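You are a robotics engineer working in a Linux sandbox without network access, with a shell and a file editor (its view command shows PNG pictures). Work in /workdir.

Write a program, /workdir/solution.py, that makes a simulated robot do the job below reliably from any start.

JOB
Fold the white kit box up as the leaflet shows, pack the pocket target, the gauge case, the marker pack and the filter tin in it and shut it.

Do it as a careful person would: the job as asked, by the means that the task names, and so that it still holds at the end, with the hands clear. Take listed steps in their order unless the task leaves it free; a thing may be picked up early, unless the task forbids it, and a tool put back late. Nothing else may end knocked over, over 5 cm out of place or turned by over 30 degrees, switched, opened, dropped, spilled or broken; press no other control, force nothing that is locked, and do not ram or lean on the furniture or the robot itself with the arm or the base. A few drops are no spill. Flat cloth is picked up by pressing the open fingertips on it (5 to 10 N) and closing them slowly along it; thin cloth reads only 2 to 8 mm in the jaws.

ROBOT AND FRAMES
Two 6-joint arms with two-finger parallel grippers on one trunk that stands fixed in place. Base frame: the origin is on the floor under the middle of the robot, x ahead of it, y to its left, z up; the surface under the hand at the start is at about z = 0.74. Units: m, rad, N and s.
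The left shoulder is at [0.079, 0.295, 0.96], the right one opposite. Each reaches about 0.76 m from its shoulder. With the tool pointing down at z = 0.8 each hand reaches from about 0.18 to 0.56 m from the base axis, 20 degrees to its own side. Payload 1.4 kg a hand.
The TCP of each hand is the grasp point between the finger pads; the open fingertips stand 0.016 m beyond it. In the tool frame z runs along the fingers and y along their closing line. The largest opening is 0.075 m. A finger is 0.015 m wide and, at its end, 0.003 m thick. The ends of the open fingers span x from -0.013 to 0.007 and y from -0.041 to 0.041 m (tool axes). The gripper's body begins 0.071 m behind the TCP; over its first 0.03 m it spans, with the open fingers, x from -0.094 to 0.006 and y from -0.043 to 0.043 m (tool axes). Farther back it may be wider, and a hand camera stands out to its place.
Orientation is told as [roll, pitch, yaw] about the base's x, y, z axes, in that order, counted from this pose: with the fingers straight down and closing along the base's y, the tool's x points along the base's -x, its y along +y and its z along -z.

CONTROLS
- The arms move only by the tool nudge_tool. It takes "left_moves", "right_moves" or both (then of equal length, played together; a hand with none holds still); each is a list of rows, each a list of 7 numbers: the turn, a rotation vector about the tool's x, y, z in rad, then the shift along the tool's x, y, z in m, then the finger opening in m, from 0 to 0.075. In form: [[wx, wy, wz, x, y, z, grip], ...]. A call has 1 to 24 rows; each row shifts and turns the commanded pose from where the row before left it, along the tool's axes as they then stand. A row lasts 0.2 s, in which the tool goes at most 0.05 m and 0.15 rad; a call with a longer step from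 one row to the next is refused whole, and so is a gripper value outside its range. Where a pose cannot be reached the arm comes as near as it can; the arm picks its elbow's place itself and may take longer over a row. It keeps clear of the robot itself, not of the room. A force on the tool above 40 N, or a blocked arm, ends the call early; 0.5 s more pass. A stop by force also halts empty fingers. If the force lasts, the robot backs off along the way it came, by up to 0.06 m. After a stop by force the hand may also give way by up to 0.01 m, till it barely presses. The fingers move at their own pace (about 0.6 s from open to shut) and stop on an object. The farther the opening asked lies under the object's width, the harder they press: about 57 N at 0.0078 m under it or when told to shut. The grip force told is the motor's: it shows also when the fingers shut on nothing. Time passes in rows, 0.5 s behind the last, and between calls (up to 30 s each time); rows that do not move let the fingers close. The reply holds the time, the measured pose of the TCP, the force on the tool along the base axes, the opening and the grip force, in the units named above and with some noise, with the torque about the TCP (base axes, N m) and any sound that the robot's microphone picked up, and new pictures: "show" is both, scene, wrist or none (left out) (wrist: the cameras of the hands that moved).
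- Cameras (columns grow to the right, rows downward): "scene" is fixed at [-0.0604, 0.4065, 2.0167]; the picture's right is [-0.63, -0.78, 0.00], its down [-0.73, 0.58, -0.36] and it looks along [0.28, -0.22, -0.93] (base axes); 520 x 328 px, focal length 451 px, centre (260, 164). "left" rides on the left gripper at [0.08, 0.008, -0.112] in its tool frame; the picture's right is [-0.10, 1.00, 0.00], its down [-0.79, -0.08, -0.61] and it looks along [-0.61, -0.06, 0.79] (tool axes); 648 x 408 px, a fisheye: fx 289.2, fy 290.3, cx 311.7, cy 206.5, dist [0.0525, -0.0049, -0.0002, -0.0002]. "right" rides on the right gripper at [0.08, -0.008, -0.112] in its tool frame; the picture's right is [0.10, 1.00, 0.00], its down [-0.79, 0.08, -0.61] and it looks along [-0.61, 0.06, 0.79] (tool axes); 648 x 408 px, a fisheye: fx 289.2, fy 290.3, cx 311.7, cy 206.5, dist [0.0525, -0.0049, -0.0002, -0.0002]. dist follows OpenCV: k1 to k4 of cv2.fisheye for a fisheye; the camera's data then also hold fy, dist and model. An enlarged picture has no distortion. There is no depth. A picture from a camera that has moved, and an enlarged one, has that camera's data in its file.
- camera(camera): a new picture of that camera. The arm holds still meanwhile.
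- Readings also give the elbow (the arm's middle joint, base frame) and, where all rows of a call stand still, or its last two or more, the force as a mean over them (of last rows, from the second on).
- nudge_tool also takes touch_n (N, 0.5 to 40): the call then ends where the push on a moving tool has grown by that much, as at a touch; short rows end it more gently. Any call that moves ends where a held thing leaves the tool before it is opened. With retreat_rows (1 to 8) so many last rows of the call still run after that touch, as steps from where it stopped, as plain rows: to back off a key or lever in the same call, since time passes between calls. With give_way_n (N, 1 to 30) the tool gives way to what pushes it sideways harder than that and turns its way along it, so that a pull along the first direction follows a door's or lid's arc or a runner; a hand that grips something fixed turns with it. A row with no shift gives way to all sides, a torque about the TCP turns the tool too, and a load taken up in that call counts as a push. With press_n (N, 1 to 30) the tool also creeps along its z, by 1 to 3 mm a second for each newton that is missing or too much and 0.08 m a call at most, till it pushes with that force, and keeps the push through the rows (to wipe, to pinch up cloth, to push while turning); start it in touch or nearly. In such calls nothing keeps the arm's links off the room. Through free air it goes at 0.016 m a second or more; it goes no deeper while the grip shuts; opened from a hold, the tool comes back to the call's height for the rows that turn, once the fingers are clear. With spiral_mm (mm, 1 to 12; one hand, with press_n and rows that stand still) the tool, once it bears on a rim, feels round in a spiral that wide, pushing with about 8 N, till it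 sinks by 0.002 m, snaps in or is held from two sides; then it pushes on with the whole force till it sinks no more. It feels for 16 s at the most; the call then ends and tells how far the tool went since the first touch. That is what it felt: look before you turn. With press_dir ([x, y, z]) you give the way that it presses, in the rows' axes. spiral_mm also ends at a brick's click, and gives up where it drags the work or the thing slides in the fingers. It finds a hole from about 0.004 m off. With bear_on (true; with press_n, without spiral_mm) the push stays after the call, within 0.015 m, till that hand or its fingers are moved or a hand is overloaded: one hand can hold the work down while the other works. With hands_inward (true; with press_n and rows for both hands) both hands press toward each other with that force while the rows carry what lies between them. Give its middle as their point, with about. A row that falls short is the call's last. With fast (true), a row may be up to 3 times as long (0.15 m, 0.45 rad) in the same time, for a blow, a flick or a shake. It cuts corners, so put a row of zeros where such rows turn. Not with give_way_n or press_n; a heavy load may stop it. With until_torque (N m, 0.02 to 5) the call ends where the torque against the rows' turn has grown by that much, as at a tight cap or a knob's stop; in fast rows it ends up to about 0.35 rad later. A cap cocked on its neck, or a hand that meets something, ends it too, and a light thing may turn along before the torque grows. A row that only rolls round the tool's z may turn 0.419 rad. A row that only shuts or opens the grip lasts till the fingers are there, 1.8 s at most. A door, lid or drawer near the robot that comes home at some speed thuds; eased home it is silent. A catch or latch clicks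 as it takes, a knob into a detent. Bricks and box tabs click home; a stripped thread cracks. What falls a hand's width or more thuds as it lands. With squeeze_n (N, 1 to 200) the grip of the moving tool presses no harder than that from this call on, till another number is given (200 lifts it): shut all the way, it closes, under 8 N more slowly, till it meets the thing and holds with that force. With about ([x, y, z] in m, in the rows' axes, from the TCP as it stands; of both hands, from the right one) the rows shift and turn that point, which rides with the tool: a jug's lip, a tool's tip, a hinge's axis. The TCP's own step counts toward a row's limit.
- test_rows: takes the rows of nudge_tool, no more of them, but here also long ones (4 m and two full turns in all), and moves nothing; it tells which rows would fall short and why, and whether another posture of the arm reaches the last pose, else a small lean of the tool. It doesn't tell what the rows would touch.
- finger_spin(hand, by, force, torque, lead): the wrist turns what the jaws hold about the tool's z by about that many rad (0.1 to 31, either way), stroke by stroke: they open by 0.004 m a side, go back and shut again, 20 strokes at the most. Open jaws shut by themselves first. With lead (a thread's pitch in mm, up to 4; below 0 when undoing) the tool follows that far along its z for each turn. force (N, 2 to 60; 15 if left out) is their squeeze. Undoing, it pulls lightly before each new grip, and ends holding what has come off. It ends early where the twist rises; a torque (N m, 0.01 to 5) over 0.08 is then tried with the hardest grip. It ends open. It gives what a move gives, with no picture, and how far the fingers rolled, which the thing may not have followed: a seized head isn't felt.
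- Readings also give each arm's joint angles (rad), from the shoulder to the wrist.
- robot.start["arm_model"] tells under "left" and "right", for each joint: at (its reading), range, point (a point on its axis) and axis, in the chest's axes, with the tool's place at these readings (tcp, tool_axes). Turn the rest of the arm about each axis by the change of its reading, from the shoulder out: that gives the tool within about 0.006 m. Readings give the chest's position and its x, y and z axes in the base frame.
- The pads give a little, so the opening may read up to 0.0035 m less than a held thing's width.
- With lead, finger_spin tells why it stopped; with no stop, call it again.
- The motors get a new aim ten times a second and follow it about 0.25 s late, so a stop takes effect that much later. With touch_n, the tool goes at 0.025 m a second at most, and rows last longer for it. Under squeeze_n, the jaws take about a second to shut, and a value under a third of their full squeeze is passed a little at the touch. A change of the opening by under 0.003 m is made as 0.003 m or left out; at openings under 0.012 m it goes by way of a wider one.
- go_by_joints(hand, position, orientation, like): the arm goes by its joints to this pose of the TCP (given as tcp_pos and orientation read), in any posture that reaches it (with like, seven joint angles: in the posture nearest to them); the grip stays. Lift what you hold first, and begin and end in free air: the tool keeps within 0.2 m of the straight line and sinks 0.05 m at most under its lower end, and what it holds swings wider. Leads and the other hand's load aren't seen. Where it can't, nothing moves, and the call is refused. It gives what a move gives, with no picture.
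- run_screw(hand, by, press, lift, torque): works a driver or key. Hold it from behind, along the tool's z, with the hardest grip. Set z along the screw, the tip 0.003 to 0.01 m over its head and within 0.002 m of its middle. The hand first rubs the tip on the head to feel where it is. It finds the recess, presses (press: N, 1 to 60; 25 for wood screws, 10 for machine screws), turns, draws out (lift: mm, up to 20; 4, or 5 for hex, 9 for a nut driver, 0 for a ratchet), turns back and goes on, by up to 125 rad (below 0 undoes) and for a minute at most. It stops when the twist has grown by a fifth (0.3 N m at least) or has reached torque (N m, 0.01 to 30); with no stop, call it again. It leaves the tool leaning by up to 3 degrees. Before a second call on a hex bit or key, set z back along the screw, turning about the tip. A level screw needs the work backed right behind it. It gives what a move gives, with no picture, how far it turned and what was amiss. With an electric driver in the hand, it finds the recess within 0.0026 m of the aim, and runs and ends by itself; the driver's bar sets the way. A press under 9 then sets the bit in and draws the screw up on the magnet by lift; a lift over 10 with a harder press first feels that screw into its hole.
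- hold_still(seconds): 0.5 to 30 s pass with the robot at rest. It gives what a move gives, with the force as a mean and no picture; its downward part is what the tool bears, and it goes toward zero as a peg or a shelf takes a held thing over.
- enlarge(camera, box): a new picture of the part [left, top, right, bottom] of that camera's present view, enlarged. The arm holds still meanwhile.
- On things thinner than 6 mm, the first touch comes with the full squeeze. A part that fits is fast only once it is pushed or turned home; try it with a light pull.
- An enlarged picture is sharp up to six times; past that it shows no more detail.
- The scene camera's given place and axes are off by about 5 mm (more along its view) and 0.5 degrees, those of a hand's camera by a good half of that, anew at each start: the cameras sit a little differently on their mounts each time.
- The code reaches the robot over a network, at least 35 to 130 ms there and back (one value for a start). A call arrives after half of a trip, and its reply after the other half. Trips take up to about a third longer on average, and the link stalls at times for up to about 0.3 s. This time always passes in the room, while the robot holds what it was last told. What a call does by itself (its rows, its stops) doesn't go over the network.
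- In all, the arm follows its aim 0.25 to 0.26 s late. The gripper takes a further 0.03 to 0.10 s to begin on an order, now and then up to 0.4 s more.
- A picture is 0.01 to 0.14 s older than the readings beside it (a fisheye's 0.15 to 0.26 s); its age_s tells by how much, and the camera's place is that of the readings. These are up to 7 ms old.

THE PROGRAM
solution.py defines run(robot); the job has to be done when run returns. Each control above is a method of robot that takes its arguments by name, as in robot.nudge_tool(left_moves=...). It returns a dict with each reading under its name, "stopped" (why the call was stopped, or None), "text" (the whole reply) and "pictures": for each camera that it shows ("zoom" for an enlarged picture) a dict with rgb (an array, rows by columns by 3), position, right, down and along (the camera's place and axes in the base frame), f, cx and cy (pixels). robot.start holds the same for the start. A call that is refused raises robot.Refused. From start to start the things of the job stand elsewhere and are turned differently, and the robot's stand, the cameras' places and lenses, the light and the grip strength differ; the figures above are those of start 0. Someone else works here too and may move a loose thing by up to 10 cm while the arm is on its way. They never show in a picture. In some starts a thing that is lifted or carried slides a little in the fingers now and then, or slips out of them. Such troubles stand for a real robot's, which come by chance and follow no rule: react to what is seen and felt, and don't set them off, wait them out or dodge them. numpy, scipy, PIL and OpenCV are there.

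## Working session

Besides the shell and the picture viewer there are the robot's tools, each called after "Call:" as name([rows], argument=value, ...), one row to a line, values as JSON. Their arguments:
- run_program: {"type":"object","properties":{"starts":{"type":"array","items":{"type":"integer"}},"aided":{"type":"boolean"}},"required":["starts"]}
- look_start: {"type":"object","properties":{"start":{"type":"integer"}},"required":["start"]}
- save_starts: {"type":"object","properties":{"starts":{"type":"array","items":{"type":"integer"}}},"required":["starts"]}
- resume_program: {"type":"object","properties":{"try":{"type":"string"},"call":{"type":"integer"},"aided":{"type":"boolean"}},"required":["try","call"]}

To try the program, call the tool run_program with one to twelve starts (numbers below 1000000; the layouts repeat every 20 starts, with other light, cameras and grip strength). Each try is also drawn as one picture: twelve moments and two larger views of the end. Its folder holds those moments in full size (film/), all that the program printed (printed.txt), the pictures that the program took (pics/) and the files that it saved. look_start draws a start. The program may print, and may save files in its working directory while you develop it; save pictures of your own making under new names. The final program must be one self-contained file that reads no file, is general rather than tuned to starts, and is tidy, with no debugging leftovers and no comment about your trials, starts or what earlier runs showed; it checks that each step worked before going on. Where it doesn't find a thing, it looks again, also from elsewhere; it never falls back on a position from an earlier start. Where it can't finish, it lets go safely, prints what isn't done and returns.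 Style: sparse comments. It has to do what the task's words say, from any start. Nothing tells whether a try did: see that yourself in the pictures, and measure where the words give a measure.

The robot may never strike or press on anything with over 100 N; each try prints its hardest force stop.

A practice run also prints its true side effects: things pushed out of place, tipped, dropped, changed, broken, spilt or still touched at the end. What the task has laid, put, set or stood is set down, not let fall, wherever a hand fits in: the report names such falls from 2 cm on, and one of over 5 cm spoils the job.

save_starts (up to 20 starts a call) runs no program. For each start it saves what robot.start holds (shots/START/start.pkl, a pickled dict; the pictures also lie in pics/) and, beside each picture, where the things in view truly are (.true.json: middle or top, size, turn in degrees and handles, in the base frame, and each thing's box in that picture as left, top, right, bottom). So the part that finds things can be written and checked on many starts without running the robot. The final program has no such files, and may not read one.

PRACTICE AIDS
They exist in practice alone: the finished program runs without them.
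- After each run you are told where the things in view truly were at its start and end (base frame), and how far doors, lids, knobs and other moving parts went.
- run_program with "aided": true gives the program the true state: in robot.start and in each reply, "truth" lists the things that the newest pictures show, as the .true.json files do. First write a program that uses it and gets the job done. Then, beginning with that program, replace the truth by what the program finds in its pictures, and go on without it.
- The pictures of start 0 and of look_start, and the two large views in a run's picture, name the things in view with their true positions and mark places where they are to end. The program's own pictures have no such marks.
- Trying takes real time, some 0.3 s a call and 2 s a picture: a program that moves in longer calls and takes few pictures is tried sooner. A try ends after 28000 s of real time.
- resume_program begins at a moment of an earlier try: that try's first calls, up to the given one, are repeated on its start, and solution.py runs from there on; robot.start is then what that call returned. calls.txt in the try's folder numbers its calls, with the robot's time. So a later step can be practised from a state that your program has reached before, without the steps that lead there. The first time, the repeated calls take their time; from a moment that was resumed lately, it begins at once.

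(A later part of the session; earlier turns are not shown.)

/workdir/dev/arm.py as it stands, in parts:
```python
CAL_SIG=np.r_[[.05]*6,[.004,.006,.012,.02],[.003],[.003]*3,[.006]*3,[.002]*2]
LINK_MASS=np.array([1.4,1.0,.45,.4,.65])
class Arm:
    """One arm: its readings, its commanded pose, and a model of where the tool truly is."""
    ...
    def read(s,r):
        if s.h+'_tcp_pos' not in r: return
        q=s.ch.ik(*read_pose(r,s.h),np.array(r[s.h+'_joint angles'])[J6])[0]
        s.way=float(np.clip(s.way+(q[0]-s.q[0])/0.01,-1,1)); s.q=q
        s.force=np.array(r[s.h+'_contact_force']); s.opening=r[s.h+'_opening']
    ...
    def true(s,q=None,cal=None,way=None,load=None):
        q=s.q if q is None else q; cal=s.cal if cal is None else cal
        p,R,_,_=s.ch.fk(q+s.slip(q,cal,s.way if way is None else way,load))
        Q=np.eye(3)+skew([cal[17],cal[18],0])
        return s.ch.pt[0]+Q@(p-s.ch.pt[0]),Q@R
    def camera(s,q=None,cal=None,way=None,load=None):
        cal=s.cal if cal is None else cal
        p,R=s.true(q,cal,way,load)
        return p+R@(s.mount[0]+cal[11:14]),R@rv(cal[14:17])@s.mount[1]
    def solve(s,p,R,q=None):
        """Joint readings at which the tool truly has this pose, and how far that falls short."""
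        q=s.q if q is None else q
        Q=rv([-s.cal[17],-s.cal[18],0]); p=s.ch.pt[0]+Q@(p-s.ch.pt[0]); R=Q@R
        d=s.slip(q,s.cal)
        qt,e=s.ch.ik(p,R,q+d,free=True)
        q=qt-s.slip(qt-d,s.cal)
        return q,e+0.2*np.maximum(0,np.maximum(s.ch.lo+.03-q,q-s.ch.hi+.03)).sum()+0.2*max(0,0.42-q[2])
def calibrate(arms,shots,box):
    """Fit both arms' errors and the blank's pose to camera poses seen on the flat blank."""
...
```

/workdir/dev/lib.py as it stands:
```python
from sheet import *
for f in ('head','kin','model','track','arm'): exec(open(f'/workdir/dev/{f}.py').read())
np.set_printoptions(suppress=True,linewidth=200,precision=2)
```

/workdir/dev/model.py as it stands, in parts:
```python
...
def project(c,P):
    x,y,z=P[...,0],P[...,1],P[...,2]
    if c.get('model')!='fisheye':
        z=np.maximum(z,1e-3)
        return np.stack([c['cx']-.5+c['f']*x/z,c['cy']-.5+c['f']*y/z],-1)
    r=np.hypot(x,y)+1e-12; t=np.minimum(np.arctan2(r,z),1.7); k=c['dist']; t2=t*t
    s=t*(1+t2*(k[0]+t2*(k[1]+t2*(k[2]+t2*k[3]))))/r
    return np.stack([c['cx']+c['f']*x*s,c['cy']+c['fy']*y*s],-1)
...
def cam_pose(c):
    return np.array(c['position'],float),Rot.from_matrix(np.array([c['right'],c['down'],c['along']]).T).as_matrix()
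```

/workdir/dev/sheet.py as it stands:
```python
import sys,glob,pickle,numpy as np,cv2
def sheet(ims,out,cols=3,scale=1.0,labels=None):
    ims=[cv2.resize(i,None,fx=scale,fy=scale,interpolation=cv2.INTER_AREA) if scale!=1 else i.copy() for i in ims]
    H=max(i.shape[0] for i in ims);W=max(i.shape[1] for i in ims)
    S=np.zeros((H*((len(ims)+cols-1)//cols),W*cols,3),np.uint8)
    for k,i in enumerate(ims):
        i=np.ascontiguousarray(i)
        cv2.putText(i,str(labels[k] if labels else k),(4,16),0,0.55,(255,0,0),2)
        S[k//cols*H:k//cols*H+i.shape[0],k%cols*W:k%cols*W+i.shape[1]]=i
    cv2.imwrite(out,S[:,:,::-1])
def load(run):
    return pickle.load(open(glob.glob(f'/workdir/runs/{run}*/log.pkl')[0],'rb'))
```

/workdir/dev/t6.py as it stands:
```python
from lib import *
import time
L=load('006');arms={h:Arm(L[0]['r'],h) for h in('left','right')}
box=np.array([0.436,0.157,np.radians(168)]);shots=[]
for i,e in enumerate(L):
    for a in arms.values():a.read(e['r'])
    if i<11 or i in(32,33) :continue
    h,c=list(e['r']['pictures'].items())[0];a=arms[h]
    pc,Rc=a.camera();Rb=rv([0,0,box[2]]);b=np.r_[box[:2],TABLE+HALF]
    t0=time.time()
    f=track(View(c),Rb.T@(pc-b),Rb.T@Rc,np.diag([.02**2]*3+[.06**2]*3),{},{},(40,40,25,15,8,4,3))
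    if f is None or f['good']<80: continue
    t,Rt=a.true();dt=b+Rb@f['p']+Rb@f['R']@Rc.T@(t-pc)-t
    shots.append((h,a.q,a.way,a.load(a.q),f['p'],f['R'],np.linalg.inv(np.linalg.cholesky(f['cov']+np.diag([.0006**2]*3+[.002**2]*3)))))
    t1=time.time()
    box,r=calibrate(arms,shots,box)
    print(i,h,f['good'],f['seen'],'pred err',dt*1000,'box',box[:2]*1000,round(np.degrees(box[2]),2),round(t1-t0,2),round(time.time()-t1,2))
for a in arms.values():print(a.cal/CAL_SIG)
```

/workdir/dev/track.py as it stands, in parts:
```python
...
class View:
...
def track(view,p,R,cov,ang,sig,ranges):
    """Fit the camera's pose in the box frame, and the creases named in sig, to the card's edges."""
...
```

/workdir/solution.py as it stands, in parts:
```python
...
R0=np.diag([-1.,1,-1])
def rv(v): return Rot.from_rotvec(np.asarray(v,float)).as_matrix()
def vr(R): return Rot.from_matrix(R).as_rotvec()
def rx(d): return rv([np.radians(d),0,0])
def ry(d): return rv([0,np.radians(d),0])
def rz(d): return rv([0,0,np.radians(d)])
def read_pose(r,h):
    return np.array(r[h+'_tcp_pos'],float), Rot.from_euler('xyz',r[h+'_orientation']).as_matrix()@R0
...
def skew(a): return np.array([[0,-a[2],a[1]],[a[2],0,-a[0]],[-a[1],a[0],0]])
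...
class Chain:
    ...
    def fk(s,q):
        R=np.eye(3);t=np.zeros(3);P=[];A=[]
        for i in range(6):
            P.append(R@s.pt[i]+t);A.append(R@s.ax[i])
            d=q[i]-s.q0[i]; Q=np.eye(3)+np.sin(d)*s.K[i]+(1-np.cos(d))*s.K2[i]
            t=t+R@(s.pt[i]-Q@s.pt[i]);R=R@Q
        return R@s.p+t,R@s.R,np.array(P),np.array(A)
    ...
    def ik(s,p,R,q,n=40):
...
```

```bash
cd /workdir/dev && python3 - <<'E'
s=open('arm.py').read()
s=s.replace("CAL_SIG=np.r_[[.05]*6,[.004,.006,.012,.02],[.003],[.003]*3,[.006]*3,[.002]*2]","CAL_SIG=np.r_[[.05]*6,[.004,.006,.012,.02],[.003],[.003]*3,[.006]*3,[.012]*2,[.015,.015,.008]]")
s=s.replace("""        Q=np.eye(3)+skew([cal[17],cal[18],0])
        return s.ch.pt[0]+Q@(p-s.ch.pt[0]),Q@R""","""        K=skew([cal[17],cal[18],0]); Q=np.eye(3)+K+K@K/2
        return s.ch.pt[0]+Q@(p-s.ch.pt[0])+cal[19:22],Q@R""")
s=s.replace("p=s.ch.pt[0]+Q@(p-s.ch.pt[0]); R=Q@R","p=s.ch.pt[0]+Q@(p-s.ch.pt[0]-s.cal[19:22]); R=Q@R")
open('arm.py','w').write(s)
E
python3 t6.py | cut -c1-150 | tail -5
cat > move.py <<'E'
TIP=np.array([0,0,0.012])
class Fault(Exception):
    pass
def between(a,b,f):
    return a[0]+f*(b[0]-a[0]),rv(f*vr(b[1]@a[1].T))@a[1]
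class Mover:
    def __init__(s,robot):
        s.robot=robot; s.arms={h:Arm(robot.start,h) for h in ('left','right')}
    def call(s,name,**k):
        r=getattr(s.robot,name)(**k)
        for a in s.arms.values(): a.read(r)
        s.last=r
        return r
    def aim(s,h):
        """The true tip pose that the present command stands for."""
        a=s.arms[h]; q=a.ch.ik(*a.cmd,a.q,free=True)[0]; p,R=a.true(q,way=0.)
        return p+R@TIP,R
    def tip(s,h):
        p,R=s.arms[h].true()
        return p+R@TIP,R
    def joints(s,h,poses,q=None):
        a=s.arms[h]; out=[]; q=a.q if q is None else q; worst=0
        for p,R in poses:
            q,e=a.solve(p-R@TIP,R,q); out.append(q); worst=max(worst,e)
        return out,worst
    def play(s,plans,**opt):
        """Run joint-space rows {hand: [(q, grip)]}; False if the call ended early."""
        n=max(len(v) for v in plans.values()); rows={}; ends={}
        for h,plan in plans.items():
            a=s.arms[h]; p0,Ra=a.cmd; rows[h]=[]; ends[h]=[]
            for q,g in plan+plan[-1:]*(n-len(plan)):
                p,R=a.ch.fk(q)[:2]
                rows[h].append([float(v) for v in (*vr(Ra.T@R),*(Ra.T@(p-p0)),g)]); ends[h].append((p,R)); p0,Ra=p,R
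        for i in range(0,n,24):
            r=s.call('nudge_tool',**{h+'_moves':rows[h][i:i+24] for h in rows},**opt)
            early=r['stopped'] or 'out of reach' in r['text']
            for h in rows:
                s.arms[h].cmd=read_pose(r,h) if early else ends[h][i:i+24][-1]
                s.arms[h].grip=rows[h][i:i+24][-1][6]
            if early: return False
        return True
    def plan(s,h,pts,step=0.02,turn=0.12,grip=None,rest=0):
        """Rows along straight lines of the fingertips through pts: (p, R) or (p, R, grip)."""
        cur=s.aim(h); g0=s.arms[h].grip if grip is None else grip; poses=[]; grips=[]
        for w in pts:
            g=w[2] if len(w)>2 else g0
            n=int(max(np.linalg.norm(w[0]-cur[0])/step,np.linalg.norm(vr(w[1]@cur[1].T))/turn)-1e-6)+1
            for f in np.arange(1,n+1)/n:
                poses.append(between(cur,w,f)); grips.append(g0+f*(g-g0))
            cur=w; g0=g
        qs,e=s.joints(h,poses)
        if e>0.002: raise Fault(f'the {h} hand cannot reach {np.round(pts[-1][0],3)} ({e:.3f})')
        rows=list(zip(qs,grips))
        return rows+rows[-1:]*rest
    def line(s,h,pts,step=0.02,turn=0.12,grip=None,rest=0,**opt):
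        return s.play({h:s.plan(h,pts,step,turn,grip,rest)},**opt)
    def swing(s,h,p,R,grip=None,rest=0,**opt):
        """Go by the joints through free air."""
        a=s.arms[h]; q0=a.ch.ik(*a.cmd,a.q,free=True)[0]
        q1,e=s.reach(h,p,R)
        if e>0.002: raise Fault(f'the {h} hand cannot reach {np.round(p,3)} ({e:.3f})')
        path=[a.ch.fk(q0+f*(q1-q0))[:2] for f in np.linspace(0,1,9)]
        n=int(8*max(max(np.linalg.norm(u[0]-v[0])/0.04,np.linalg.norm(vr(u[1]@v[1].T))/0.135) for u,v in zip(path,path[1:])))+1
        rows=[(q0+f*(q1-q0),a.grip if grip is None else grip) for f in np.arange(1,n+1)/n]
        return s.play({h:rows+rows[-1:]*rest},**opt)
    def reach(s,h,p,R):
        a=s.arms[h]; d=p-a.ch.pt[0]; az=np.arctan2(d[1],d[0])
        roll=np.arctan2(-R[1,0]+R[0,1]*-1,-R[0,0]+R[1,1])-az; roll=(roll+np.pi)%(2*np.pi)-np.pi
        q=np.array([az*a.ch.ax[0,2],.6,1.7,.7,1.57,np.clip(roll*(1 if h=='left' else -1),-2,2)])
        return a.solve(p-R@TIP,R,q)
    def settle(s,h,p,R,tol=0.0008,tries=3):
        """Bring the tip to rest at p in spite of the joints' friction."""
        for _ in range(tries):
            t,Rt=s.tip(h); e=p-t
            if np.linalg.norm(e)<tol: break
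            c,Rc=s.aim(h)
            s.line(h,[(c+0.9*e,rv(0.7*vr(R@Rt.T))@Rc)])
        return p-s.tip(h)[0]
E
cat > dbg.py <<'E'
import pickle
LOG=[]
class Spy:
    def __init__(s,robot):
        s._r=robot; s.start=robot.start; s.Refused=robot.Refused; s.n=0; s.job=None
        LOG.append(dict(tag='start',r=robot.start))
    def __getattr__(s,name):
        def f(**k):
            r=getattr(s._r,name)(**k); s.n+=1
            LOG.append(dict(tag=name,k=k,r=r,n=s.n))
            return r
        return f
def note(tag,**k):
    LOG.append(dict(tag='note',what=tag,**k))
def say(*a):
    t=' '.join(str(np.round(x,1)) if isinstance(x,(np.ndarray,float)) else str(x) for x in a)
    LOG.append(dict(tag='say',t=t))
def dump():
    for e in LOG:
        if 'r' in e:
            e['r']=dict(e['r']); e['r']['pictures']={h:{**c,'rgb':cv2.imencode('.jpg',c['rgb'],[cv2.IMWRITE_JPEG_QUALITY,97])[1]} for h,c in e['r'].get('pictures',{}).items()}
    pickle.dump(LOG,open('log.pkl','wb'))
    open('say.txt','w').write('\n'.join(e['t'] for e in LOG if e['tag']=='say')+'\n')
SHORT={'right side':'sideR','left side':'sideL','right front ear':'fearR','left front ear':'fearL','right back ear':'bearR','left back ear':'bearL','front wall':'front','wall top':'top','inner wall':'inner','back wall':'back','lid':'lid','lid flap':'flap','right lid wing':'wingR','left lid wing':'wingL'}
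def true_angles(r):
    return {SHORT[t['name'][14:]]:t['now'] for t in r.get('truth',[]) if t['name'][14:] in SHORT and 'now' in t}
def true_box(r):
    b=[t for t in r.get('truth',[]) if t['name']=='white kit box']
    return (b[0]['centre'],b[0]['yaw'],b[0]['tilt']) if b else None
E
cat >> sheet.py <<'E'
_load=load
def load(run):
    L=_load(run)
    for e in L:
        if 'r' in e:
            for c in e['r'].get('pictures',{}).values():
                if c['rgb'].ndim<3: c['rgb']=cv2.imdecode(c['rgb'],1)
    return L
def pics(L):
    return [(e.get('n',0),h,c) for e in L if 'r' in e for h,c in e['r'].get('pictures',{}).items()]
E
cat > e3.py <<'E'
class Exp(Mover):
    def W(s,X,Y,Z): return np.r_[s.box[:2],TABLE]+rv([0,0,s.box[2]])@np.array([X,Y,Z])*MM
    def B(s,p): return rv([0,0,s.box[2]]).T@(p-np.r_[s.box[:2],TABLE])/MM
    def RB(s): return rv([0,0,s.box[2]])
    def shot(s,h,wide):
        a=s.arms[h]; c=s.last['pictures'][h]; pc,Rc=a.camera(); Rb=s.RB(); b=np.r_[s.box[:2],TABLE+HALF]
        f=track(View(c),Rb.T@(pc-b),Rb.T@Rc,np.diag([.02**2]*3+[.06**2]*3),{},{},(40,40,25,15,8,4,3) if wide else (15,8,4,3))
        if f is None or f['good']<80: say('no fit'); return
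        t,Rt=a.true();dt=b+Rb@f['p']+Rb@f['R']@Rc.T@(t-pc)-t
        s.shots.append((h,a.q,a.way,a.load(a.q),f['p'],f['R'],np.linalg.inv(np.linalg.cholesky(f['cov']+np.diag([.0005**2]*3+[.0015**2]*3)))))
        s.box,_=calibrate(s.arms,s.shots,s.box)
        say(h,f['good'],f['seen'],dt/MM)
    def calib(s):
        b=true_box(s.robot.start); s.box=np.r_[b[0][:2],np.radians(b[1])]; s.shots=[]
        for h,other in (('left','right'),('right','left')):
            a=s.arms[h]; o=s.arms[other]
            s.swing(other,np.r_[.3,o.ch.pt[0,1]*1.4,.95],R0)
            for k,(X,Y,Z,pit,rol,spin) in enumerate([(0,-30,130,0,0,0),(60,-60,60,0,0,-80),(-60,-20,60,-20,0,-70),(60,-100,70,0,20,80),(-40,-110,60,-15,-20,70),(0,60,70,-30,0,0),(-40,-120,60,-10,15,0)]):
                if h=='right': Y+=170
                p=s.W(X,Y,Z); d=p-a.ch.pt[0]
                R=rz(np.degrees(np.arctan2(d[1],d[0])))@ry(pit)@rx(rol)@rz(spin)@R0
                if s.reach(h,p,R)[1]>.002: say('skip',h,k); continue
                s.swing(h,p,R,grip=.075*(k%2==0),rest=1,show='wrist'); s.shot(h,k<2)
            p,R=s.tip(h); s.line(h,[(p+UP*.08,R)])
    def st(s,h,tag=''):
        t,R=s.tip(h); c,Rc=s.aim(h)
        say(tag,h,'tip',s.B(t),'aim',s.B(c),'F',s.RB().T@s.arms[h].force,'rot',np.degrees(s.RB().T@vr(R@Rc.T)),'open',s.arms[h].opening/MM,s.last['stopped'] or '')
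    def peek(s,tag='',zoom=True,size=0.2,at=(0,0,30)):
        c=s.scene; pc,Rc=cam_pose(c); d=Rc.T@(s.W(*at)-pc); u,v=project(c,d); w=size*c['f']/d[2]
        r=s.call('enlarge',camera='scene',box=[int(max(0,u-w)),int(max(0,v-w*.63)),int(min(520,u+w)),int(min(328,v+w*.63))])
        say('peek',s.robot.n,tag,{k:v for k,v in true_angles(r).items() if abs(v)>.9},true_box(r))
    def save(s,name):
        d={k:v for k,v in s.__dict__.items() if k not in('robot','last','arms')}
        d['arms']={h:{k:v for k,v in a.__dict__.items() if k!='ch'} for h,a in s.arms.items()}
        d['chs']={h:a.ch.__dict__ for h,a in s.arms.items()}; d['n']=s.robot.n
        pickle.dump(d,open(f'state_{name}.pkl','wb')); say('saved',name,'at call',s.robot.n)
def run(robot):
    import base64,traceback
    spy=Spy(robot)
    if STATE:
        d=pickle.loads(base64.b64decode(STATE)); s=Exp.__new__(Exp); s.robot=spy; s.last=robot.start; spy.n=d.pop('n'); arms=d.pop('arms'); chs=d.pop('chs'); s.__dict__.update(d); s.arms={}
        for h in arms:
            a=s.arms[h]=Arm.__new__(Arm); a.__dict__.update(arms[h]); a.ch=Chain.__new__(Chain); a.ch.__dict__.update(chs[h])
    else:
        s=Exp(spy); s.scene={k:v for k,v in robot.start['pictures']['scene'].items() if k!='rgb'}
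    try:
        if not STATE: s.calib(); s.save('cal')
        main(s)
    except Exception: say(traceback.format_exc())
    dump()
E
cat > mk.py <<'E'
import sys,glob,base64
parts=['head','kin','model','track','arm','move','dbg','e3',sys.argv[1]]
st=''
if len(sys.argv)>2: st=base64.b64encode(open(glob.glob(f'/workdir/runs/{sys.argv[2]}*/state_{sys.argv[3]}.pkl')[0],'rb').read()).decode()
open('/workdir/solution.py','w').write('\n'.join(open(f'/workdir/dev/{p}.py').read() for p in parts)+f'\nSTATE={st!r}\n')
E
cat > x1.py <<'E'
def main(s):
    s.swing('right',np.r_[.3,-.35,.95],R0,grip=0)
    R=s.RB()@rz(180)@R0
    for X,Y in ((0,-40),(60,-215)):
        s.swing('left',s.W(X,Y,60),R,grip=0)
        s.line('left',[(s.W(X,Y,14),R)],rest=2)
        for z in list(range(12,-17,-2))+[-10,-5,0,5,10]:
            s.line('left',[(s.W(X,Y,z),R)],rest=2,**(dict(show='wrist') if z in(-4,) else {})); s.st('left')
            if z==-4:
                a=s.arms['left'];pc,Rc=a.camera(); Rb=s.RB(); b=np.r_[s.box[:2],TABLE+HALF]
                f=track(View(s.last['pictures']['left']),Rb.T@(pc-b),Rb.T@Rc,np.diag([.02**2]*3+[.06**2]*3),{},{},(15,8,4,3))
                t=s.tip('left')[0]; say('seen tip',s.B(b+Rb@f['p']+Rb@f['R']@Rc.T@(t-pc)),f['good'])
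        s.line('left',[(s.W(X,Y,60),R)])
    say(s.arms['left'].cal[11:14]/MM)
E
python3 mk.py x1
```

```text
53 right 221 222 pred err [-0.49  0.28 -0.02] box [432.94 148.43] 166.82 0.05 1.31
54 right 225 225 pred err [-0.4   0.08 -0.06] box [432.95 148.42] 166.82 0.05 1.34
55 right 215 217 pred err [-0.18  0.18 -0.23] box [432.97 148.45] 166.82 0.05 3.2
[ 0.73 -0.2   0.36 -1.21  0.45 -0.25  0.3   0.07  0.34  0.91 -0.6   1.03  0.09 -0.9   0.31  0.16  0.02 -0.01 -0.5  -0.64 -0.03  0.1 ]
[-0.54  0.31  0.17  1.7  -0.22 -0.35 -0.06  0.49  0.66  1.31 -1.07 -0.78 -0.21  0.22 -0.13  0.26  0.02 -0.25 -1.42  0.64  0.03 -0.6 ]
```

Call:
run_program(starts=[12], aided=true)

```text
start 12: the program ran to its end; ended at 115 s after 64 calls; force stops 0; side effects: none; picture: runs/007_start12/film.png
truly, at the start (base frame, m): white kit box middle [0.35, 0.171, 0.741], turned 173.0 degrees; pocket target middle [0.293, -0.234, 0.752], turned -90.0 degrees; white kit box inside top [0.35, 0.169, 0.743], turned 173.0 degrees; gauge case middle [0.293, -0.31, 0.754], turned -90.0 degrees; marker pack middle [0.397, -0.234, 0.753], turned -90.0 degrees; filter tin middle [0.397, -0.31, 0.753], turned -90.0 degrees; white kit box right back ear middle [0.222, 0.075, 0.741], turned to 0.0 degrees (shut 90.0, open 0.0); white kit box back wall middle [0.337, 0.061, 0.741], turned to -0.0 degrees (shut 90.0, open 0.0); white kit box right lid wing middle [0.219, -0.035, 0.741], turned to 0.0 degrees (shut 90.0, open 0.0); white kit box lid middle [0.325, -0.044, 0.741], turned to 0.0 degrees (shut 90.0, open 0.0); kit goods tray middle [0.345, -0.272, 0.746], turned -90.0 degrees; white kit box lid flap middle [0.313, -0.144, 0.741], turned to 0.0 degrees (shut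 90.0, open 0.0); white kit box right side middle [0.235, 0.184, 0.741], turned to 0.0 degrees (shut 90.0, open 0.0); white kit box left back ear middle [0.452, 0.048, 0.741], turned to 0.0 degrees (shut 90.0, open 0.0); white kit box left lid wing middle [0.429, -0.06, 0.741], turned to 0.0 degrees (shut 90.0, open 0.0); white kit box left side middle [0.465, 0.157, 0.741], turned to 0.0 degrees (shut 90.0, open 0.0)
truly, at the end (base frame, m): white kit box middle [0.35, 0.171, 0.741], turned 173.0 degrees; pocket target middle [0.293, -0.234, 0.752], turned -90.0 degrees; white kit box inside top [0.35, 0.169, 0.743], turned 173.0 degrees; gauge case middle [0.293, -0.31, 0.754], turned -90.0 degrees; marker pack middle [0.397, -0.234, 0.753], turned -90.0 degrees; filter tin middle [0.397, -0.31, 0.753], turned -90.0 degrees; white kit box inner wall middle [0.369, 0.335, 0.742], turned to -0.0 degrees (shut 90.0, open 0.0); white kit box wall top middle [0.366, 0.308, 0.742], turned to -0.0 degrees (shut 90.0, open 0.0); white kit box right front ear middle [0.248, 0.296, 0.742], turned to 0.0 degrees (shut 90.0, open 0.0); white kit box front wall middle [0.363, 0.281, 0.742], turned to 0.0 degrees (shut 90.0, open 0.0); white kit box left front ear middle [0.478, 0.269, 0.742], turned to 0.0 degrees (shut 90.0, open 0.0); white kit box right side middle [0.235, 0.184, 0.742], turned to 0.0 degrees (shut 90.0, open 0.0); kit goods tray middle [0.345, -0.272, 0.746], turned -90.0 degrees; white kit box left side middle [0.465, 0.157, 0.742], turned to 0.0 degrees (shut 90.0, open 0.0); white kit box lid flap middle [0.313, -0.144, 0.741], turned to 0.0 degrees (shut 90.0, open 0.0); white kit box right back ear middle [0.222, 0.075, 0.742], turned to 0.0 degrees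 (shut 90.0, open 0.0)
truly, parts that move: white kit box right back ear turns from 90 (shut) to 0 (open) degrees: 0 at the start, 0 to 0 on the way, 0 at the end; white kit box back wall turns from 90 (shut) to 0 (open) degrees: -0 at the start, -0 to -0 on the way, 0 at the end; white kit box right lid wing turns from 90 (shut) to 0 (open) degrees: 0 at the start, 0 to 0 on the way, 0 at the end; white kit box lid turns from 90 (shut) to 0 (open) degrees: 0 at the start, 0 to 0 on the way, 0 at the end; white kit box lid flap turns from 90 (shut) to 0 (open) degrees: 0 at the start, 0 to 0 on the way, 0 at the end; white kit box right side turns from 90 (shut) to 0 (open) degrees: 0 at the start, 0 to 0 on the way, 0 at the end; white kit box left back ear turns from 90 (shut) to 0 (open) degrees: 0 at the start, 0 to 0 on the way, 0 at the end; white kit box left lid wing turns from 90 (shut) to 0 (open) degrees: 0 at the start, 0 to 0 on the way, 0 at the end
```

```bash
cd /workdir; cat $(ls -d runs/* | tail -1)/say.txt
```

```text
left 333 335 [ 3.6 -3.3 -0.4]
left 293 296 [-3.2 -0.4 -0.1]
left 270 277 [-4.2 -3.3 -0. ]
left 228 229 [ 0.8 -0.7 -0.1]
left 216 217 [-1.1 -2.9 -0.8]
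left 335 340 [ 0.1  0.4 -0.3]
left 170 171 [-0.3 -0.5 -0.1]
right 355 360 [  3.6 -11.3  -4.8]
right 390 394 [ 0.5 -3.5 -0.6]
right 217 219 [-2.1  3.   1.6]
right 314 316 [ 2.9  2.3 -0.7]
right 184 186 [-1.1 -0.5  0.2]
right 373 402 [2.5 0.9 0.3]
skip right 6
saved cal at call 17
 left tip [ -2.4 -40.9  16.8] aim [  0. -40.  12.] F [-0.4 -0.7  1.5] rot [ 0.   0.5 -0.1] open 0.0 
 left tip [ -2.6 -41.   15.1] aim [  0. -40.  10.] F [0.  0.4 1.3] rot [ 0.   0.4 -0.1] open 0.0 
 left tip [ -3.4 -40.8  12.7] aim [ -0. -40.   8.] F [-0.7 -0.1  0.7] rot [ 0.   0.5 -0. ] open 0.0 
 left tip [ -2.8 -40.9  10.9] aim [ -0. -40.   6.] F [-0.3 -0.2  0.9] rot [ 0.   0.5 -0.1] open 0.0 
 left tip [ -2.5 -41.    8.3] aim [ -0. -40.   4.] F [-0.  -1.2  0.8] rot [-0.1  0.4  0. ] open 0.0 
 left tip [ -2.9 -41.    6.5] aim [ -0. -40.   2.] F [-0.5 -0.6  0.3] rot [ 0.   0.5 -0. ] open 0.0 
 left tip [ -3.  -41.1   5.1] aim [ -0. -40.   0.] F [ 0.3 -0.6  3.7] rot [-0.1  0.4  0. ] open 0.0 
 left tip [ -3.1 -40.9   5. ] aim [  0. -40.  -2.] F [-0.2 -0.5  3.7] rot [-0.1  0.4 -0.1] open 0.0 
 left tip [ -3.1 -41.2   4.9] aim [  0. -40.  -4.] F [ 0.  -0.2  5.9] rot [-0.1  0.4 -0. ] open 0.0 
seen tip [ -2.1 -41.3   5.2] 254
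 left tip [ -3.1 -41.1   4.8] aim [  0. -40.  -6.] F [1.5 0.5 6.7] rot [-0.1  0.4  0. ] open 0.0 
 left tip [ -3.1 -40.9   4.7] aim [  0. -40.  -8.] F [ 1.3 -1.1  8.3] rot [-0.1  0.4 -0.1] open 0.0 
 left tip [ -3.  -41.1   4.6] aim [  0. -40. -10.] F [ 1.3 -0.8  9.7] rot [-0.1  0.4  0. ] open 0.0 
 left tip [ -2.8 -40.9   4.5] aim [  0. -40. -12.] F [ 1.4 -0.9 11.9] rot [-0.1  0.4  0. ] open 0.0 
 left tip [ -2.7 -40.6   4.5] aim [  0. -40. -14.] F [ 0.8 -1.2 12.6] rot [-0.1  0.4 -0.1] open 0.0 
 left tip [ -2.7 -40.6   4.4] aim [  0. -40. -16.] F [ 1.7 -1.1 13.4] rot [-0.1  0.4 -0.1] open 0.0 
 left tip [ -2.8 -40.8   4.6] aim [  0. -40. -10.] F [ 0.8 -0.4 10.1] rot [-0.1  0.4 -0. ] open 0.0 
 left tip [ -2.9 -40.8   4.8] aim [  0. -40.  -5.] F [-0.8 -0.7  6.9] rot [-0.1  0.4 -0. ] open 0.0 
 left tip [ -2.7 -40.8   4.9] aim [ -0. -40.   0.] F [-1.4 -0.2  3.8] rot [-0.1  0.4 -0. ] open 0.0 
 left tip [ -2.5 -40.9   5.1] aim [ -0. -40.   5.] F [-2.2  0.3  1.1] rot [-0.1  0.3 -0. ] open 0.0 
 left tip [ -2.1 -40.9   5.6] aim [ -0. -40.  10.] F [-1.8 -0.3 -0.1] rot [-0.1  0.2 -0. ] open 0.0 
 left tip [  57.1 -215.    15.5] aim [  60. -215.   12.] F [0.2 0.4 0.3] rot [-0.2  0.1  0.1] open 0.0 
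 left tip [  57.6 -214.5   13.7] aim [  60. -215.   10.] F [-0.9 -0.   1.4] rot [-0.2  0.1  0.1] open 0.0 
 left tip [  57.9 -214.6   11.6] aim [  60. -215.    8.] F [0.5 0.2 1. ] rot [-0.3  0.  -0. ] open 0.0 
 left tip [  56.9 -214.8    9.8] aim [  60. -215.    6.] F [-0.1 -0.8  0.3] rot [-0.4  0.2  0. ] open 0.0 
 left tip [  56.7 -215.     8. ] aim [  60. -215.    4.] F [0.3 0.1 0.5] rot [-0.4  0.2  0. ] open 0.0 
 left tip [  56.6 -215.3    5.9] aim [  60. -215.    2.] F [0.2 0.2 1.5] rot [-0.2  0.2 -0. ] open 0.0 
 left tip [  56.4 -215.3    4.3] aim [  60. -215.    0.] F [0.2 0.1 0.8] rot [-0.4  0.2  0.1] open 0.0 
 left tip [  57.1 -214.6    2.3] aim [  60. -215.   -2.] F [-0.1 -0.3  3.1] rot [-0.3  0.1  0. ] open 0.0 
 left tip [  57.2 -214.8    2.2] aim [  60. -215.   -4.] F [-0.5  1.3  4.1] rot [-0.3  0.1  0. ] open 0.0 
seen tip [  57.8 -215.8    2.7] 237
 left tip [  57.2 -214.9    2.1] aim [  60. -215.   -6.] F [-0.4  0.5  6. ] rot [-0.3  0.1 -0. ] open 0.0 
 left tip [  57.2 -214.9    2. ] aim [  60. -215.   -8.] F [0.5 0.4 7.5] rot [-0.3  0.1  0. ] open 0.0 
 left tip [  57.1 -214.6    1.9] aim [  60. -215.  -10.] F [1.  0.2 9.7] rot [-0.3  0.1  0. ] open 0.0 
 left tip [  57.  -214.7    1.8] aim [  60. -215.  -12.] F [ 0.7  0.5 11.2] rot [-0.3  0.1  0. ] open 0.0 
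 left tip [  57.1 -214.5    1.7] aim [  60. -215.  -14.] F [ 1.9 -0.1 12.7] rot [-0.3  0.1  0. ] open 0.0 
 left tip [  57.1 -214.5    1.6] aim [  60. -215.  -16.] F [ 1.   1.1 15. ] rot [-0.3  0.1  0. ] open 0.0 
 left tip [  57.2 -214.6    1.9] aim [  60. -215.  -10.] F [ 0.8  0.6 10.4] rot [-0.3  0.1  0. ] open 0.0 
 left tip [  57.1 -214.5    2.1] aim [  60. -215.   -5.] F [0.3 1.1 7. ] rot [-0.3  0.1  0. ] open 0.0 
 left tip [  56.9 -214.7    2.3] aim [  60. -215.    0.] F [ 1.  -0.2  2.9] rot [-0.3  0.  -0.1] open 0.0 
 left tip [  58.  -214.5    2.5] aim [  60. -215.    5.] F [-1.   0.3 -0.8] rot [-0.3 -0.1  0. ] open 0.0 
 left tip [  60.2 -213.5    4.1] aim [  60. -215.   10.] F [-0.9 -0.3 -1.9] rot [-0.1 -0.6  0. ] open 0.0 
[-5.   0.9 -1.5]
```

```bash
cd /workdir/dev && sed -i 's/TIP=np.array(\[0,0,0.012\])/TIP=np.array([0,0,0.0143])/' move.py && cat > x2.py <<'E'
def holdR(s,h,p,tilt,spin):
    d=p-s.arms[h].ch.pt[0]
    return rz(np.degrees(np.arctan2(d[1],d[0])))@ry(-tilt)@rz(spin)@R0
def main(s):
    s.swing('left',np.r_[.42,.33,.88],R0,grip=0)
    p=s.W(10,55,3); R=holdR(s,'right',p,40,-60)
    s.swing('right',p+UP*.06,R,grip=0)
    s.line('right',[(p-UP*.022,R)],step=.01); s.st('right')
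    R=s.RB()@rz(180)@R0
    # the +x edge of the fingers is 6.5 mm ahead of the tip's middle
    Y=-50
    s.swing('left',s.W(-155,Y,50),R,grip=0)
    s.line('left',[(s.W(-155,Y,-5),R)],step=.01,rest=1); s.st('left','down')
    s.line('left',[(s.W(-134,Y,-2),R)],step=.004,rest=1,show='wrist'); s.st('left','in')
    s.peek()
    for th in (10,20,30,45,60):
        a=np.radians(th); r=47.5-12
        s.line('left',[(s.W(-91.5-6.5-r*np.cos(a),Y,min(47.5*np.sin(a)+2,30)),R)],step=.004,rest=1,show='wrist'); s.st('left',th)
        s.peek(th)
    s.line('left',[(s.W(-160,Y,25),R)],step=.01,rest=1); s.st('left'); s.peek('released')
    s.call('hold_still',seconds=10); s.peek('10 s')
    s.save('a')
E
python3 mk.py x2 007 cal; cat > show.py <<'E'
import sys,glob
from sheet import *
run=sys.argv[1] if len(sys.argv)>1 and sys.argv[1]!='-' else sorted(glob.glob('/workdir/runs/*'))[-1].split('/')[-1]
P=pics(load(run))
if len(sys.argv)>2 and sys.argv[2]!='-': P=[p for p in P if eval(sys.argv[2],dict(n=p[0],h=p[1]))]
sc=float(sys.argv[3]) if len(sys.argv)>3 else 0.75
cols=int(sys.argv[4]) if len(sys.argv)>4 else 4
sheet([cv2.resize(c['rgb'],(int(520*sc),int(328*sc)),interpolation=cv2.INTER_AREA) for n,h,c in P],'/workdir/pics/a.png',cols,1,[f'{n}{h[0]}' for n,h,c in P])
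E
```

```text
(no output)
```

Call:
resume_program(try="007_start12", call=17, aided=true)

```text
start 12: the program ran to its end; ended at 86 s after 21 calls; force stops 0; side effects: kit box is still touched; kit leaflet is still touched; picture: runs/008_start12/film.png
truly, at the start (base frame, m): white kit box middle [0.35, 0.171, 0.741], turned 173.0 degrees; pocket target middle [0.293, -0.234, 0.752], turned -90.0 degrees; white kit box inside top [0.35, 0.169, 0.743], turned 173.0 degrees; gauge case middle [0.293, -0.31, 0.754], turned -90.0 degrees; marker pack middle [0.397, -0.234, 0.753], turned -90.0 degrees; filter tin middle [0.397, -0.31, 0.753], turned -90.0 degrees; white kit box right back ear middle [0.222, 0.075, 0.741], turned to 0.0 degrees (shut 90.0, open 0.0); white kit box back wall middle [0.337, 0.061, 0.741], turned to -0.0 degrees (shut 90.0, open 0.0); white kit box right lid wing middle [0.219, -0.035, 0.741], turned to 0.0 degrees (shut 90.0, open 0.0); white kit box lid middle [0.325, -0.044, 0.741], turned to 0.0 degrees (shut 90.0, open 0.0); kit goods tray middle [0.345, -0.272, 0.746], turned -90.0 degrees; white kit box lid flap middle [0.313, -0.144, 0.741], turned to 0.0 degrees (shut 90.0, open 0.0); white kit box right side middle [0.235, 0.184, 0.741], turned to 0.0 degrees (shut 90.0, open 0.0); white kit box left back ear middle [0.452, 0.048, 0.741], turned to 0.0 degrees (shut 90.0, open 0.0); white kit box left lid wing middle [0.429, -0.06, 0.741], turned to 0.0 degrees (shut 90.0, open 0.0); white kit box left side middle [0.465, 0.157, 0.741], turned to 0.0 degrees (shut 90.0, open 0.0)
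truly, at the end (base frame, m): white kit box middle [0.351, 0.174, 0.741], turned 173.0 degrees; pocket target middle [0.293, -0.234, 0.752], turned -90.0 degrees; white kit box inside top [0.351, 0.172, 0.743], turned 173.0 degrees; gauge case middle [0.293, -0.31, 0.754], turned -90.0 degrees; marker pack middle [0.397, -0.234, 0.753], turned -90.0 degrees; filter tin middle [0.397, -0.31, 0.753], turned -90.0 degrees; white kit box back wall middle [0.338, 0.064, 0.741], turned to 0.0 degrees (shut 90.0, open 0.0); white kit box left side middle [0.466, 0.161, 0.742], turned to 0.0 degrees (shut 90.0, open 0.0); white kit box left front ear middle [0.479, 0.272, 0.742], turned to -0.0 degrees (shut 90.0, open 0.0); white kit box right back ear middle [0.224, 0.078, 0.742], turned to 0.1 degrees (shut 90.0, open 0.0); white kit box right side middle [0.236, 0.188, 0.742], turned to 0.1 degrees (shut 90.0, open 0.0); white kit box left back ear middle [0.453, 0.051, 0.742], turned to 0.1 degrees (shut 90.0, open 0.0); white kit box lid middle [0.326, -0.041, 0.742], turned to -0.0 degrees (shut 90.0, open 0.0); white kit box front wall middle [0.364, 0.284, 0.742], turned to 0.1 degrees (shut 90.0, open 0.0); white kit box wall top middle [0.367, 0.311, 0.742], turned to -0.0 degrees (shut 90.0, open 0.0); white kit box right lid wing middle [0.221, -0.031, 0.742], turned to -0.0 degrees (shut 90.0, open 0.0)
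truly, parts that move: white kit box right back ear turns from 90 (shut) to 0 (open) degrees: 0 at the start, 0 to 0.1 on the way, 0.1 at the end; white kit box back wall turns from 90 (shut) to 0 (open) degrees: -0 at the start, -0 to -0 on the way, 0 at the end; white kit box right lid wing turns from 90 (shut) to 0 (open) degrees: 0 at the start, 0 to 0 on the way, -0 at the end; white kit box lid turns from 90 (shut) to 0 (open) degrees: 0 at the start, 0 to 0 on the way, -0 at the end; white kit box lid flap turns from 90 (shut) to 0 (open) degrees: 0 at the start, 0 to 0 on the way, 0 at the end; white kit box right side turns from 90 (shut) to 0 (open) degrees: 0 at the start, 0 to 0.1 on the way, 0.1 at the end; white kit box left back ear turns from 90 (shut) to 0 (open) degrees: 0 at the start, 0 to 0.1 on the way, 0.1 at the end; white kit box left lid wing turns from 90 (shut) to 0 (open) degrees: 0 at the start, 0 to 0 on the way, 0 at the end
```

```bash
cd /workdir; cat $(ls -d runs/* | tail -1)/say.txt; cd dev; python3 show.py - "n>0"
```

```text
 right tip [ 2.4 48.2  5.3] aim [ 10.  55. -19.] F [3.  6.4 9.9] rot [-2.1  1.5 -0.1] open 0.0 
down left tip [-156.1  -53.9   57.1] aim [-155.  -50.   -5.] F [ 8.6 -0.  19. ] rot [-0.8  1.3  1. ] open 0.0 
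in left tip [-136.7  -50.    25.4] aim [-134.  -50.   -2.] F [2.6 1.3 9.3] rot [-0.9  0.6  0.5] open 0.0 
peek 24  {} ([0.351, 0.173, 0.741], 173.0, 0)
10 left tip [-135.3  -50.1   24.8] aim [-132.9  -50.    10.2] F [0.9 1.1 4.2] rot [-0.9  0.5  0.4] open 0.0 
peek 26 10 {} ([0.351, 0.173, 0.741], 173.0, 0)
20 left tip [-131.   -51.2   21.6] aim [-131.4  -50.    18.2] F [-0.5  0.7  0.6] rot [-1.  -0.2  0.4] open 0.0 
peek 28 20 {} ([0.351, 0.173, 0.741], 173.0, 0)
30 left tip [-125.3  -51.9   18.9] aim [-128.7  -50.    25.7] F [-3.2  0.6 -0.3] rot [-1.1 -1.1  0.4] open 0.0 
peek 30 30 {} ([0.351, 0.173, 0.741], 173.0, 0)
45 left tip [-119.6  -52.6   22.6] aim [-123.1  -50.    30. ] F [-3.3  0.3 -1.6] rot [-1.1 -1.3  0.4] open 0.0 
peek 32 45 {} ([0.351, 0.173, 0.741], 173.0, 0)
60 left tip [-111.4  -52.9   22.5] aim [-115.8  -50.    30. ] F [-2.6  0.4 -0.8] rot [-1.2 -1.3  0.3] open 0.0 
peek 34 60 {} ([0.351, 0.173, 0.741], 173.0, 0)
 left tip [-160.2  -50.3   34.8] aim [-160.  -50.   25.] F [ 9.5 -0.5  1.1] rot [-0.9  0.5  0.3] open 0.0 
peek 36 released {} ([0.351, 0.174, 0.741], 173.0, 0)
peek 38 10 s {} ([0.351, 0.174, 0.741], 173.0, 0)
saved a at call 38
```

View /workdir/pics/a.png

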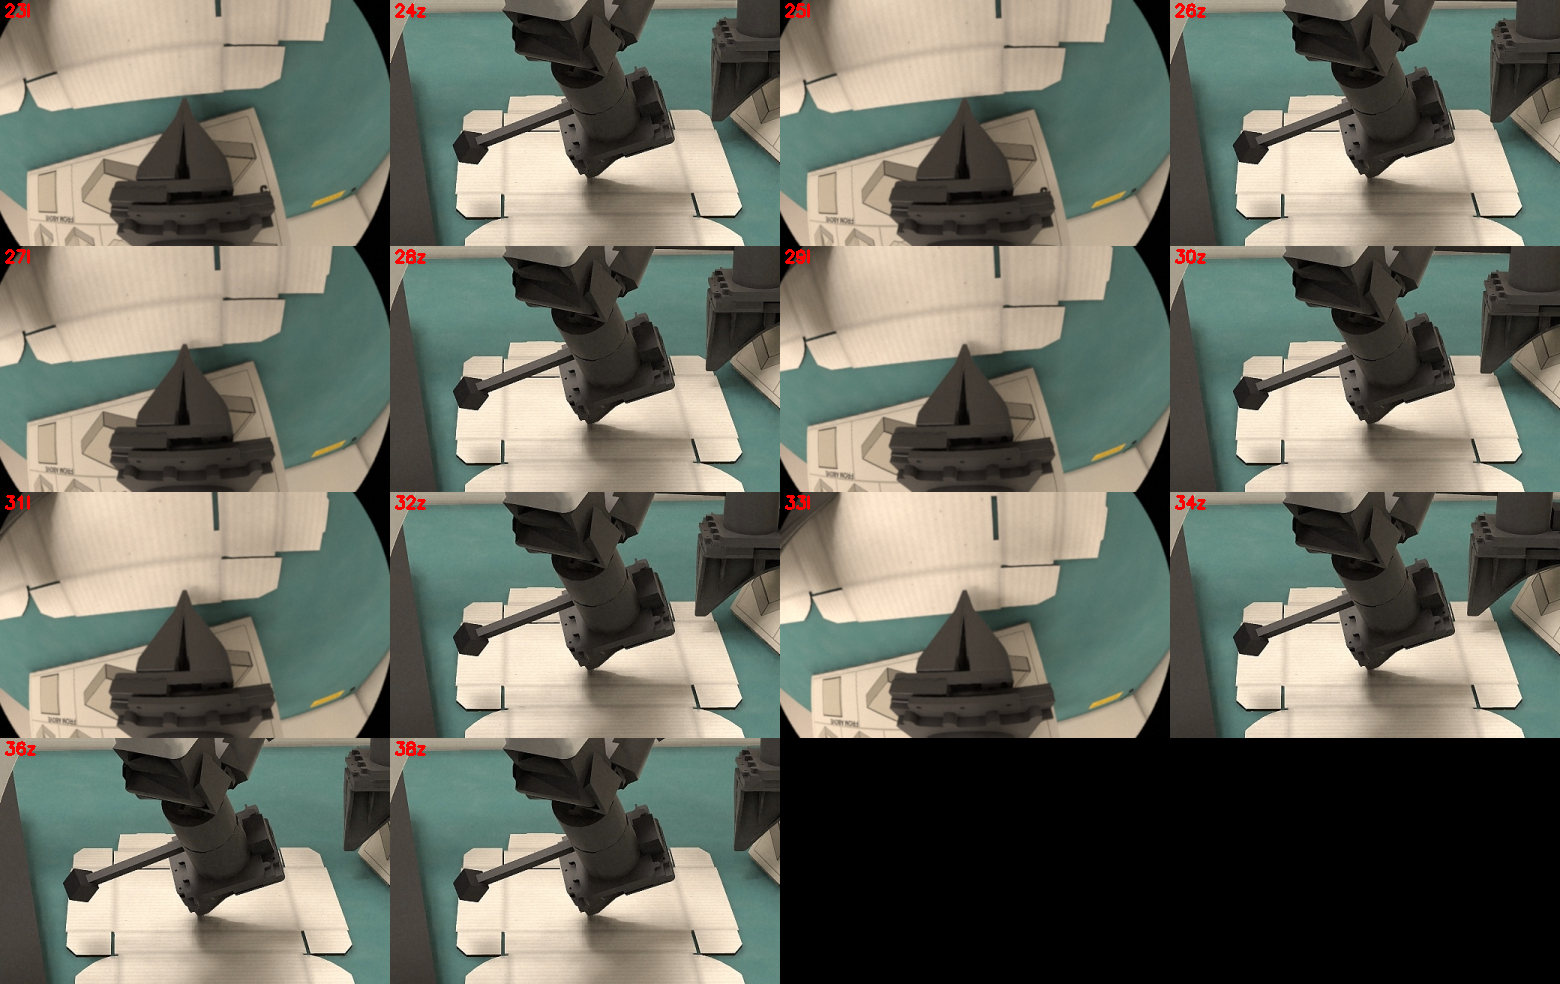

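```bash
cd /workdir/dev && cat > x3.py <<'E'
def pin(s,u,cam,A,op,phi):
    """pose with the inner finger's tip at A (box mm), the other finger op mm along u, raised by phi"""
    u=np.array([*u,0.]); cam=np.array([*cam,0.]); f=np.radians(phi)
    w=u*np.cos(f)+UP*np.sin(f); z=u*np.sin(f)-UP*np.cos(f)
    R=s.RB()@np.array([cam,np.cross(z,cam),z]).T
    return s.W(*(np.array(A)+w*op/2)),R,op*MM
def main(s):
    s.swing('right',np.r_[.25,-.4,.98],R0,grip=0)
    u=(-1,0);cam=(0,-1);Y=-10
    P=lambda X,Z,op,phi:pin(s,u,cam,(X,Y,Z),op,phi)
    s.swing('left',*P(-70,40,75,-2)[:2],grip=.075)
    s.line('left',[P(-70,10,75,-2)],rest=1); s.settle('left',*P(-70,10,75,-2)[:2]); s.st('left')
    s.line('left',[P(-70,-14,75,-2)],step=.01,rest=1,show='wrist'); s.st('left','down')
    s.line('left',[P(-70,-14,63,-2)],step=.0015,rest=2,show='wrist'); s.st('left','in')
    for X,op,phi in ((-72,60,6),(-74,57,14),(-76,51,22),(-78,42,28),(-82,30,25),(-87,15,12),(-90,0,0)):
        s.line('left',[P(X,-14,op,phi)],step=.003,turn=.05,rest=2,show='wrist'); s.st('left',phi)
        s.peek(phi,size=.13,at=(-90,0,30))
    s.save('a')
E
python3 mk.py x3 007 cal
```

```text
(no output)
```

Call:
resume_program(try="007_start12", call=17, aided=true)

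```text
start 12: the program ran to its end; ended at 79 s after 22 calls; force stops 0; side effects: kit box is still touched; picture: runs/009_start12/film.png
truly, at the start (base frame, m): white kit box middle [0.35, 0.171, 0.741], turned 173.0 degrees; pocket target middle [0.293, -0.234, 0.752], turned -90.0 degrees; white kit box inside top [0.35, 0.169, 0.743], turned 173.0 degrees; gauge case middle [0.293, -0.31, 0.754], turned -90.0 degrees; marker pack middle [0.397, -0.234, 0.753], turned -90.0 degrees; filter tin middle [0.397, -0.31, 0.753], turned -90.0 degrees; white kit box right back ear middle [0.222, 0.075, 0.741], turned to 0.0 degrees (shut 90.0, open 0.0); white kit box back wall middle [0.337, 0.061, 0.741], turned to -0.0 degrees (shut 90.0, open 0.0); white kit box right lid wing middle [0.219, -0.035, 0.741], turned to 0.0 degrees (shut 90.0, open 0.0); white kit box lid middle [0.325, -0.044, 0.741], turned to 0.0 degrees (shut 90.0, open 0.0); kit goods tray middle [0.345, -0.272, 0.746], turned -90.0 degrees; white kit box lid flap middle [0.313, -0.144, 0.741], turned to 0.0 degrees (shut 90.0, open 0.0); white kit box right side middle [0.235, 0.184, 0.741], turned to 0.0 degrees (shut 90.0, open 0.0); white kit box left back ear middle [0.452, 0.048, 0.741], turned to 0.0 degrees (shut 90.0, open 0.0); white kit box left lid wing middle [0.429, -0.06, 0.741], turned to 0.0 degrees (shut 90.0, open 0.0); white kit box left side middle [0.465, 0.157, 0.741], turned to 0.0 degrees (shut 90.0, open 0.0)
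truly, at the end (base frame, m): white kit box middle [0.351, 0.171, 0.741], turned 173.0 degrees; pocket target middle [0.293, -0.234, 0.752], turned -90.0 degrees; white kit box inside top [0.351, 0.169, 0.743], turned 173.0 degrees; gauge case middle [0.293, -0.31, 0.754], turned -90.0 degrees; marker pack middle [0.397, -0.234, 0.753], turned -90.0 degrees; filter tin middle [0.397, -0.31, 0.753], turned -90.0 degrees; white kit box left side middle [0.466, 0.157, 0.742], turned to 1.1 degrees (shut 90.0, open 0.0); white kit box left front ear middle [0.479, 0.268, 0.742], turned to 0.1 degrees (shut 90.0, open 0.0); white kit box left back ear middle [0.452, 0.047, 0.742], turned to 0.0 degrees (shut 90.0, open 0.0); white kit box front wall middle [0.364, 0.281, 0.742], turned to -0.0 degrees (shut 90.0, open 0.0); white kit box back wall middle [0.338, 0.061, 0.741], turned to 0.0 degrees (shut 90.0, open 0.0); white kit box wall top middle [0.367, 0.308, 0.742], turned to -0.0 degrees (shut 90.0, open 0.0); white kit box inner wall middle [0.37, 0.334, 0.742], turned to -0.0 degrees (shut 90.0, open 0.0); white kit box right side middle [0.236, 0.184, 0.742], turned to 0.0 degrees (shut 90.0, open 0.0); kit box leaflet middle [0.643, 0.075, 0.873], turned -82.0 degrees; white kit box right front ear middle [0.249, 0.296, 0.742], turned to 0.0 degrees (shut 90.0, open 0.0)
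truly, parts that move: white kit box right back ear turns from 90 (shut) to 0 (open) degrees: 0 at the start, 0 to 0 on the way, 0 at the end; white kit box back wall turns from 90 (shut) to 0 (open) degrees: -0 at the start, -0 to 0.1 on the way, 0 at the end; white kit box right lid wing turns from 90 (shut) to 0 (open) degrees: 0 at the start, 0 to 0 on the way, 0 at the end; white kit box lid turns from 90 (shut) to 0 (open) degrees: 0 at the start, 0 to 0 on the way, 0 at the end; white kit box lid flap turns from 90 (shut) to 0 (open) degrees: 0 at the start, 0 to 0 on the way, 0 at the end; white kit box right side turns from 90 (shut) to 0 (open) degrees: 0 at the start, 0 to 0 on the way, 0 at the end; white kit box left back ear turns from 90 (shut) to 0 (open) degrees: 0 at the start, 0 to 0 on the way, 0 at the end; white kit box left lid wing turns from 90 (shut) to 0 (open) degrees: 0 at the start, 0 to 0 on the way, 0 at the end
```

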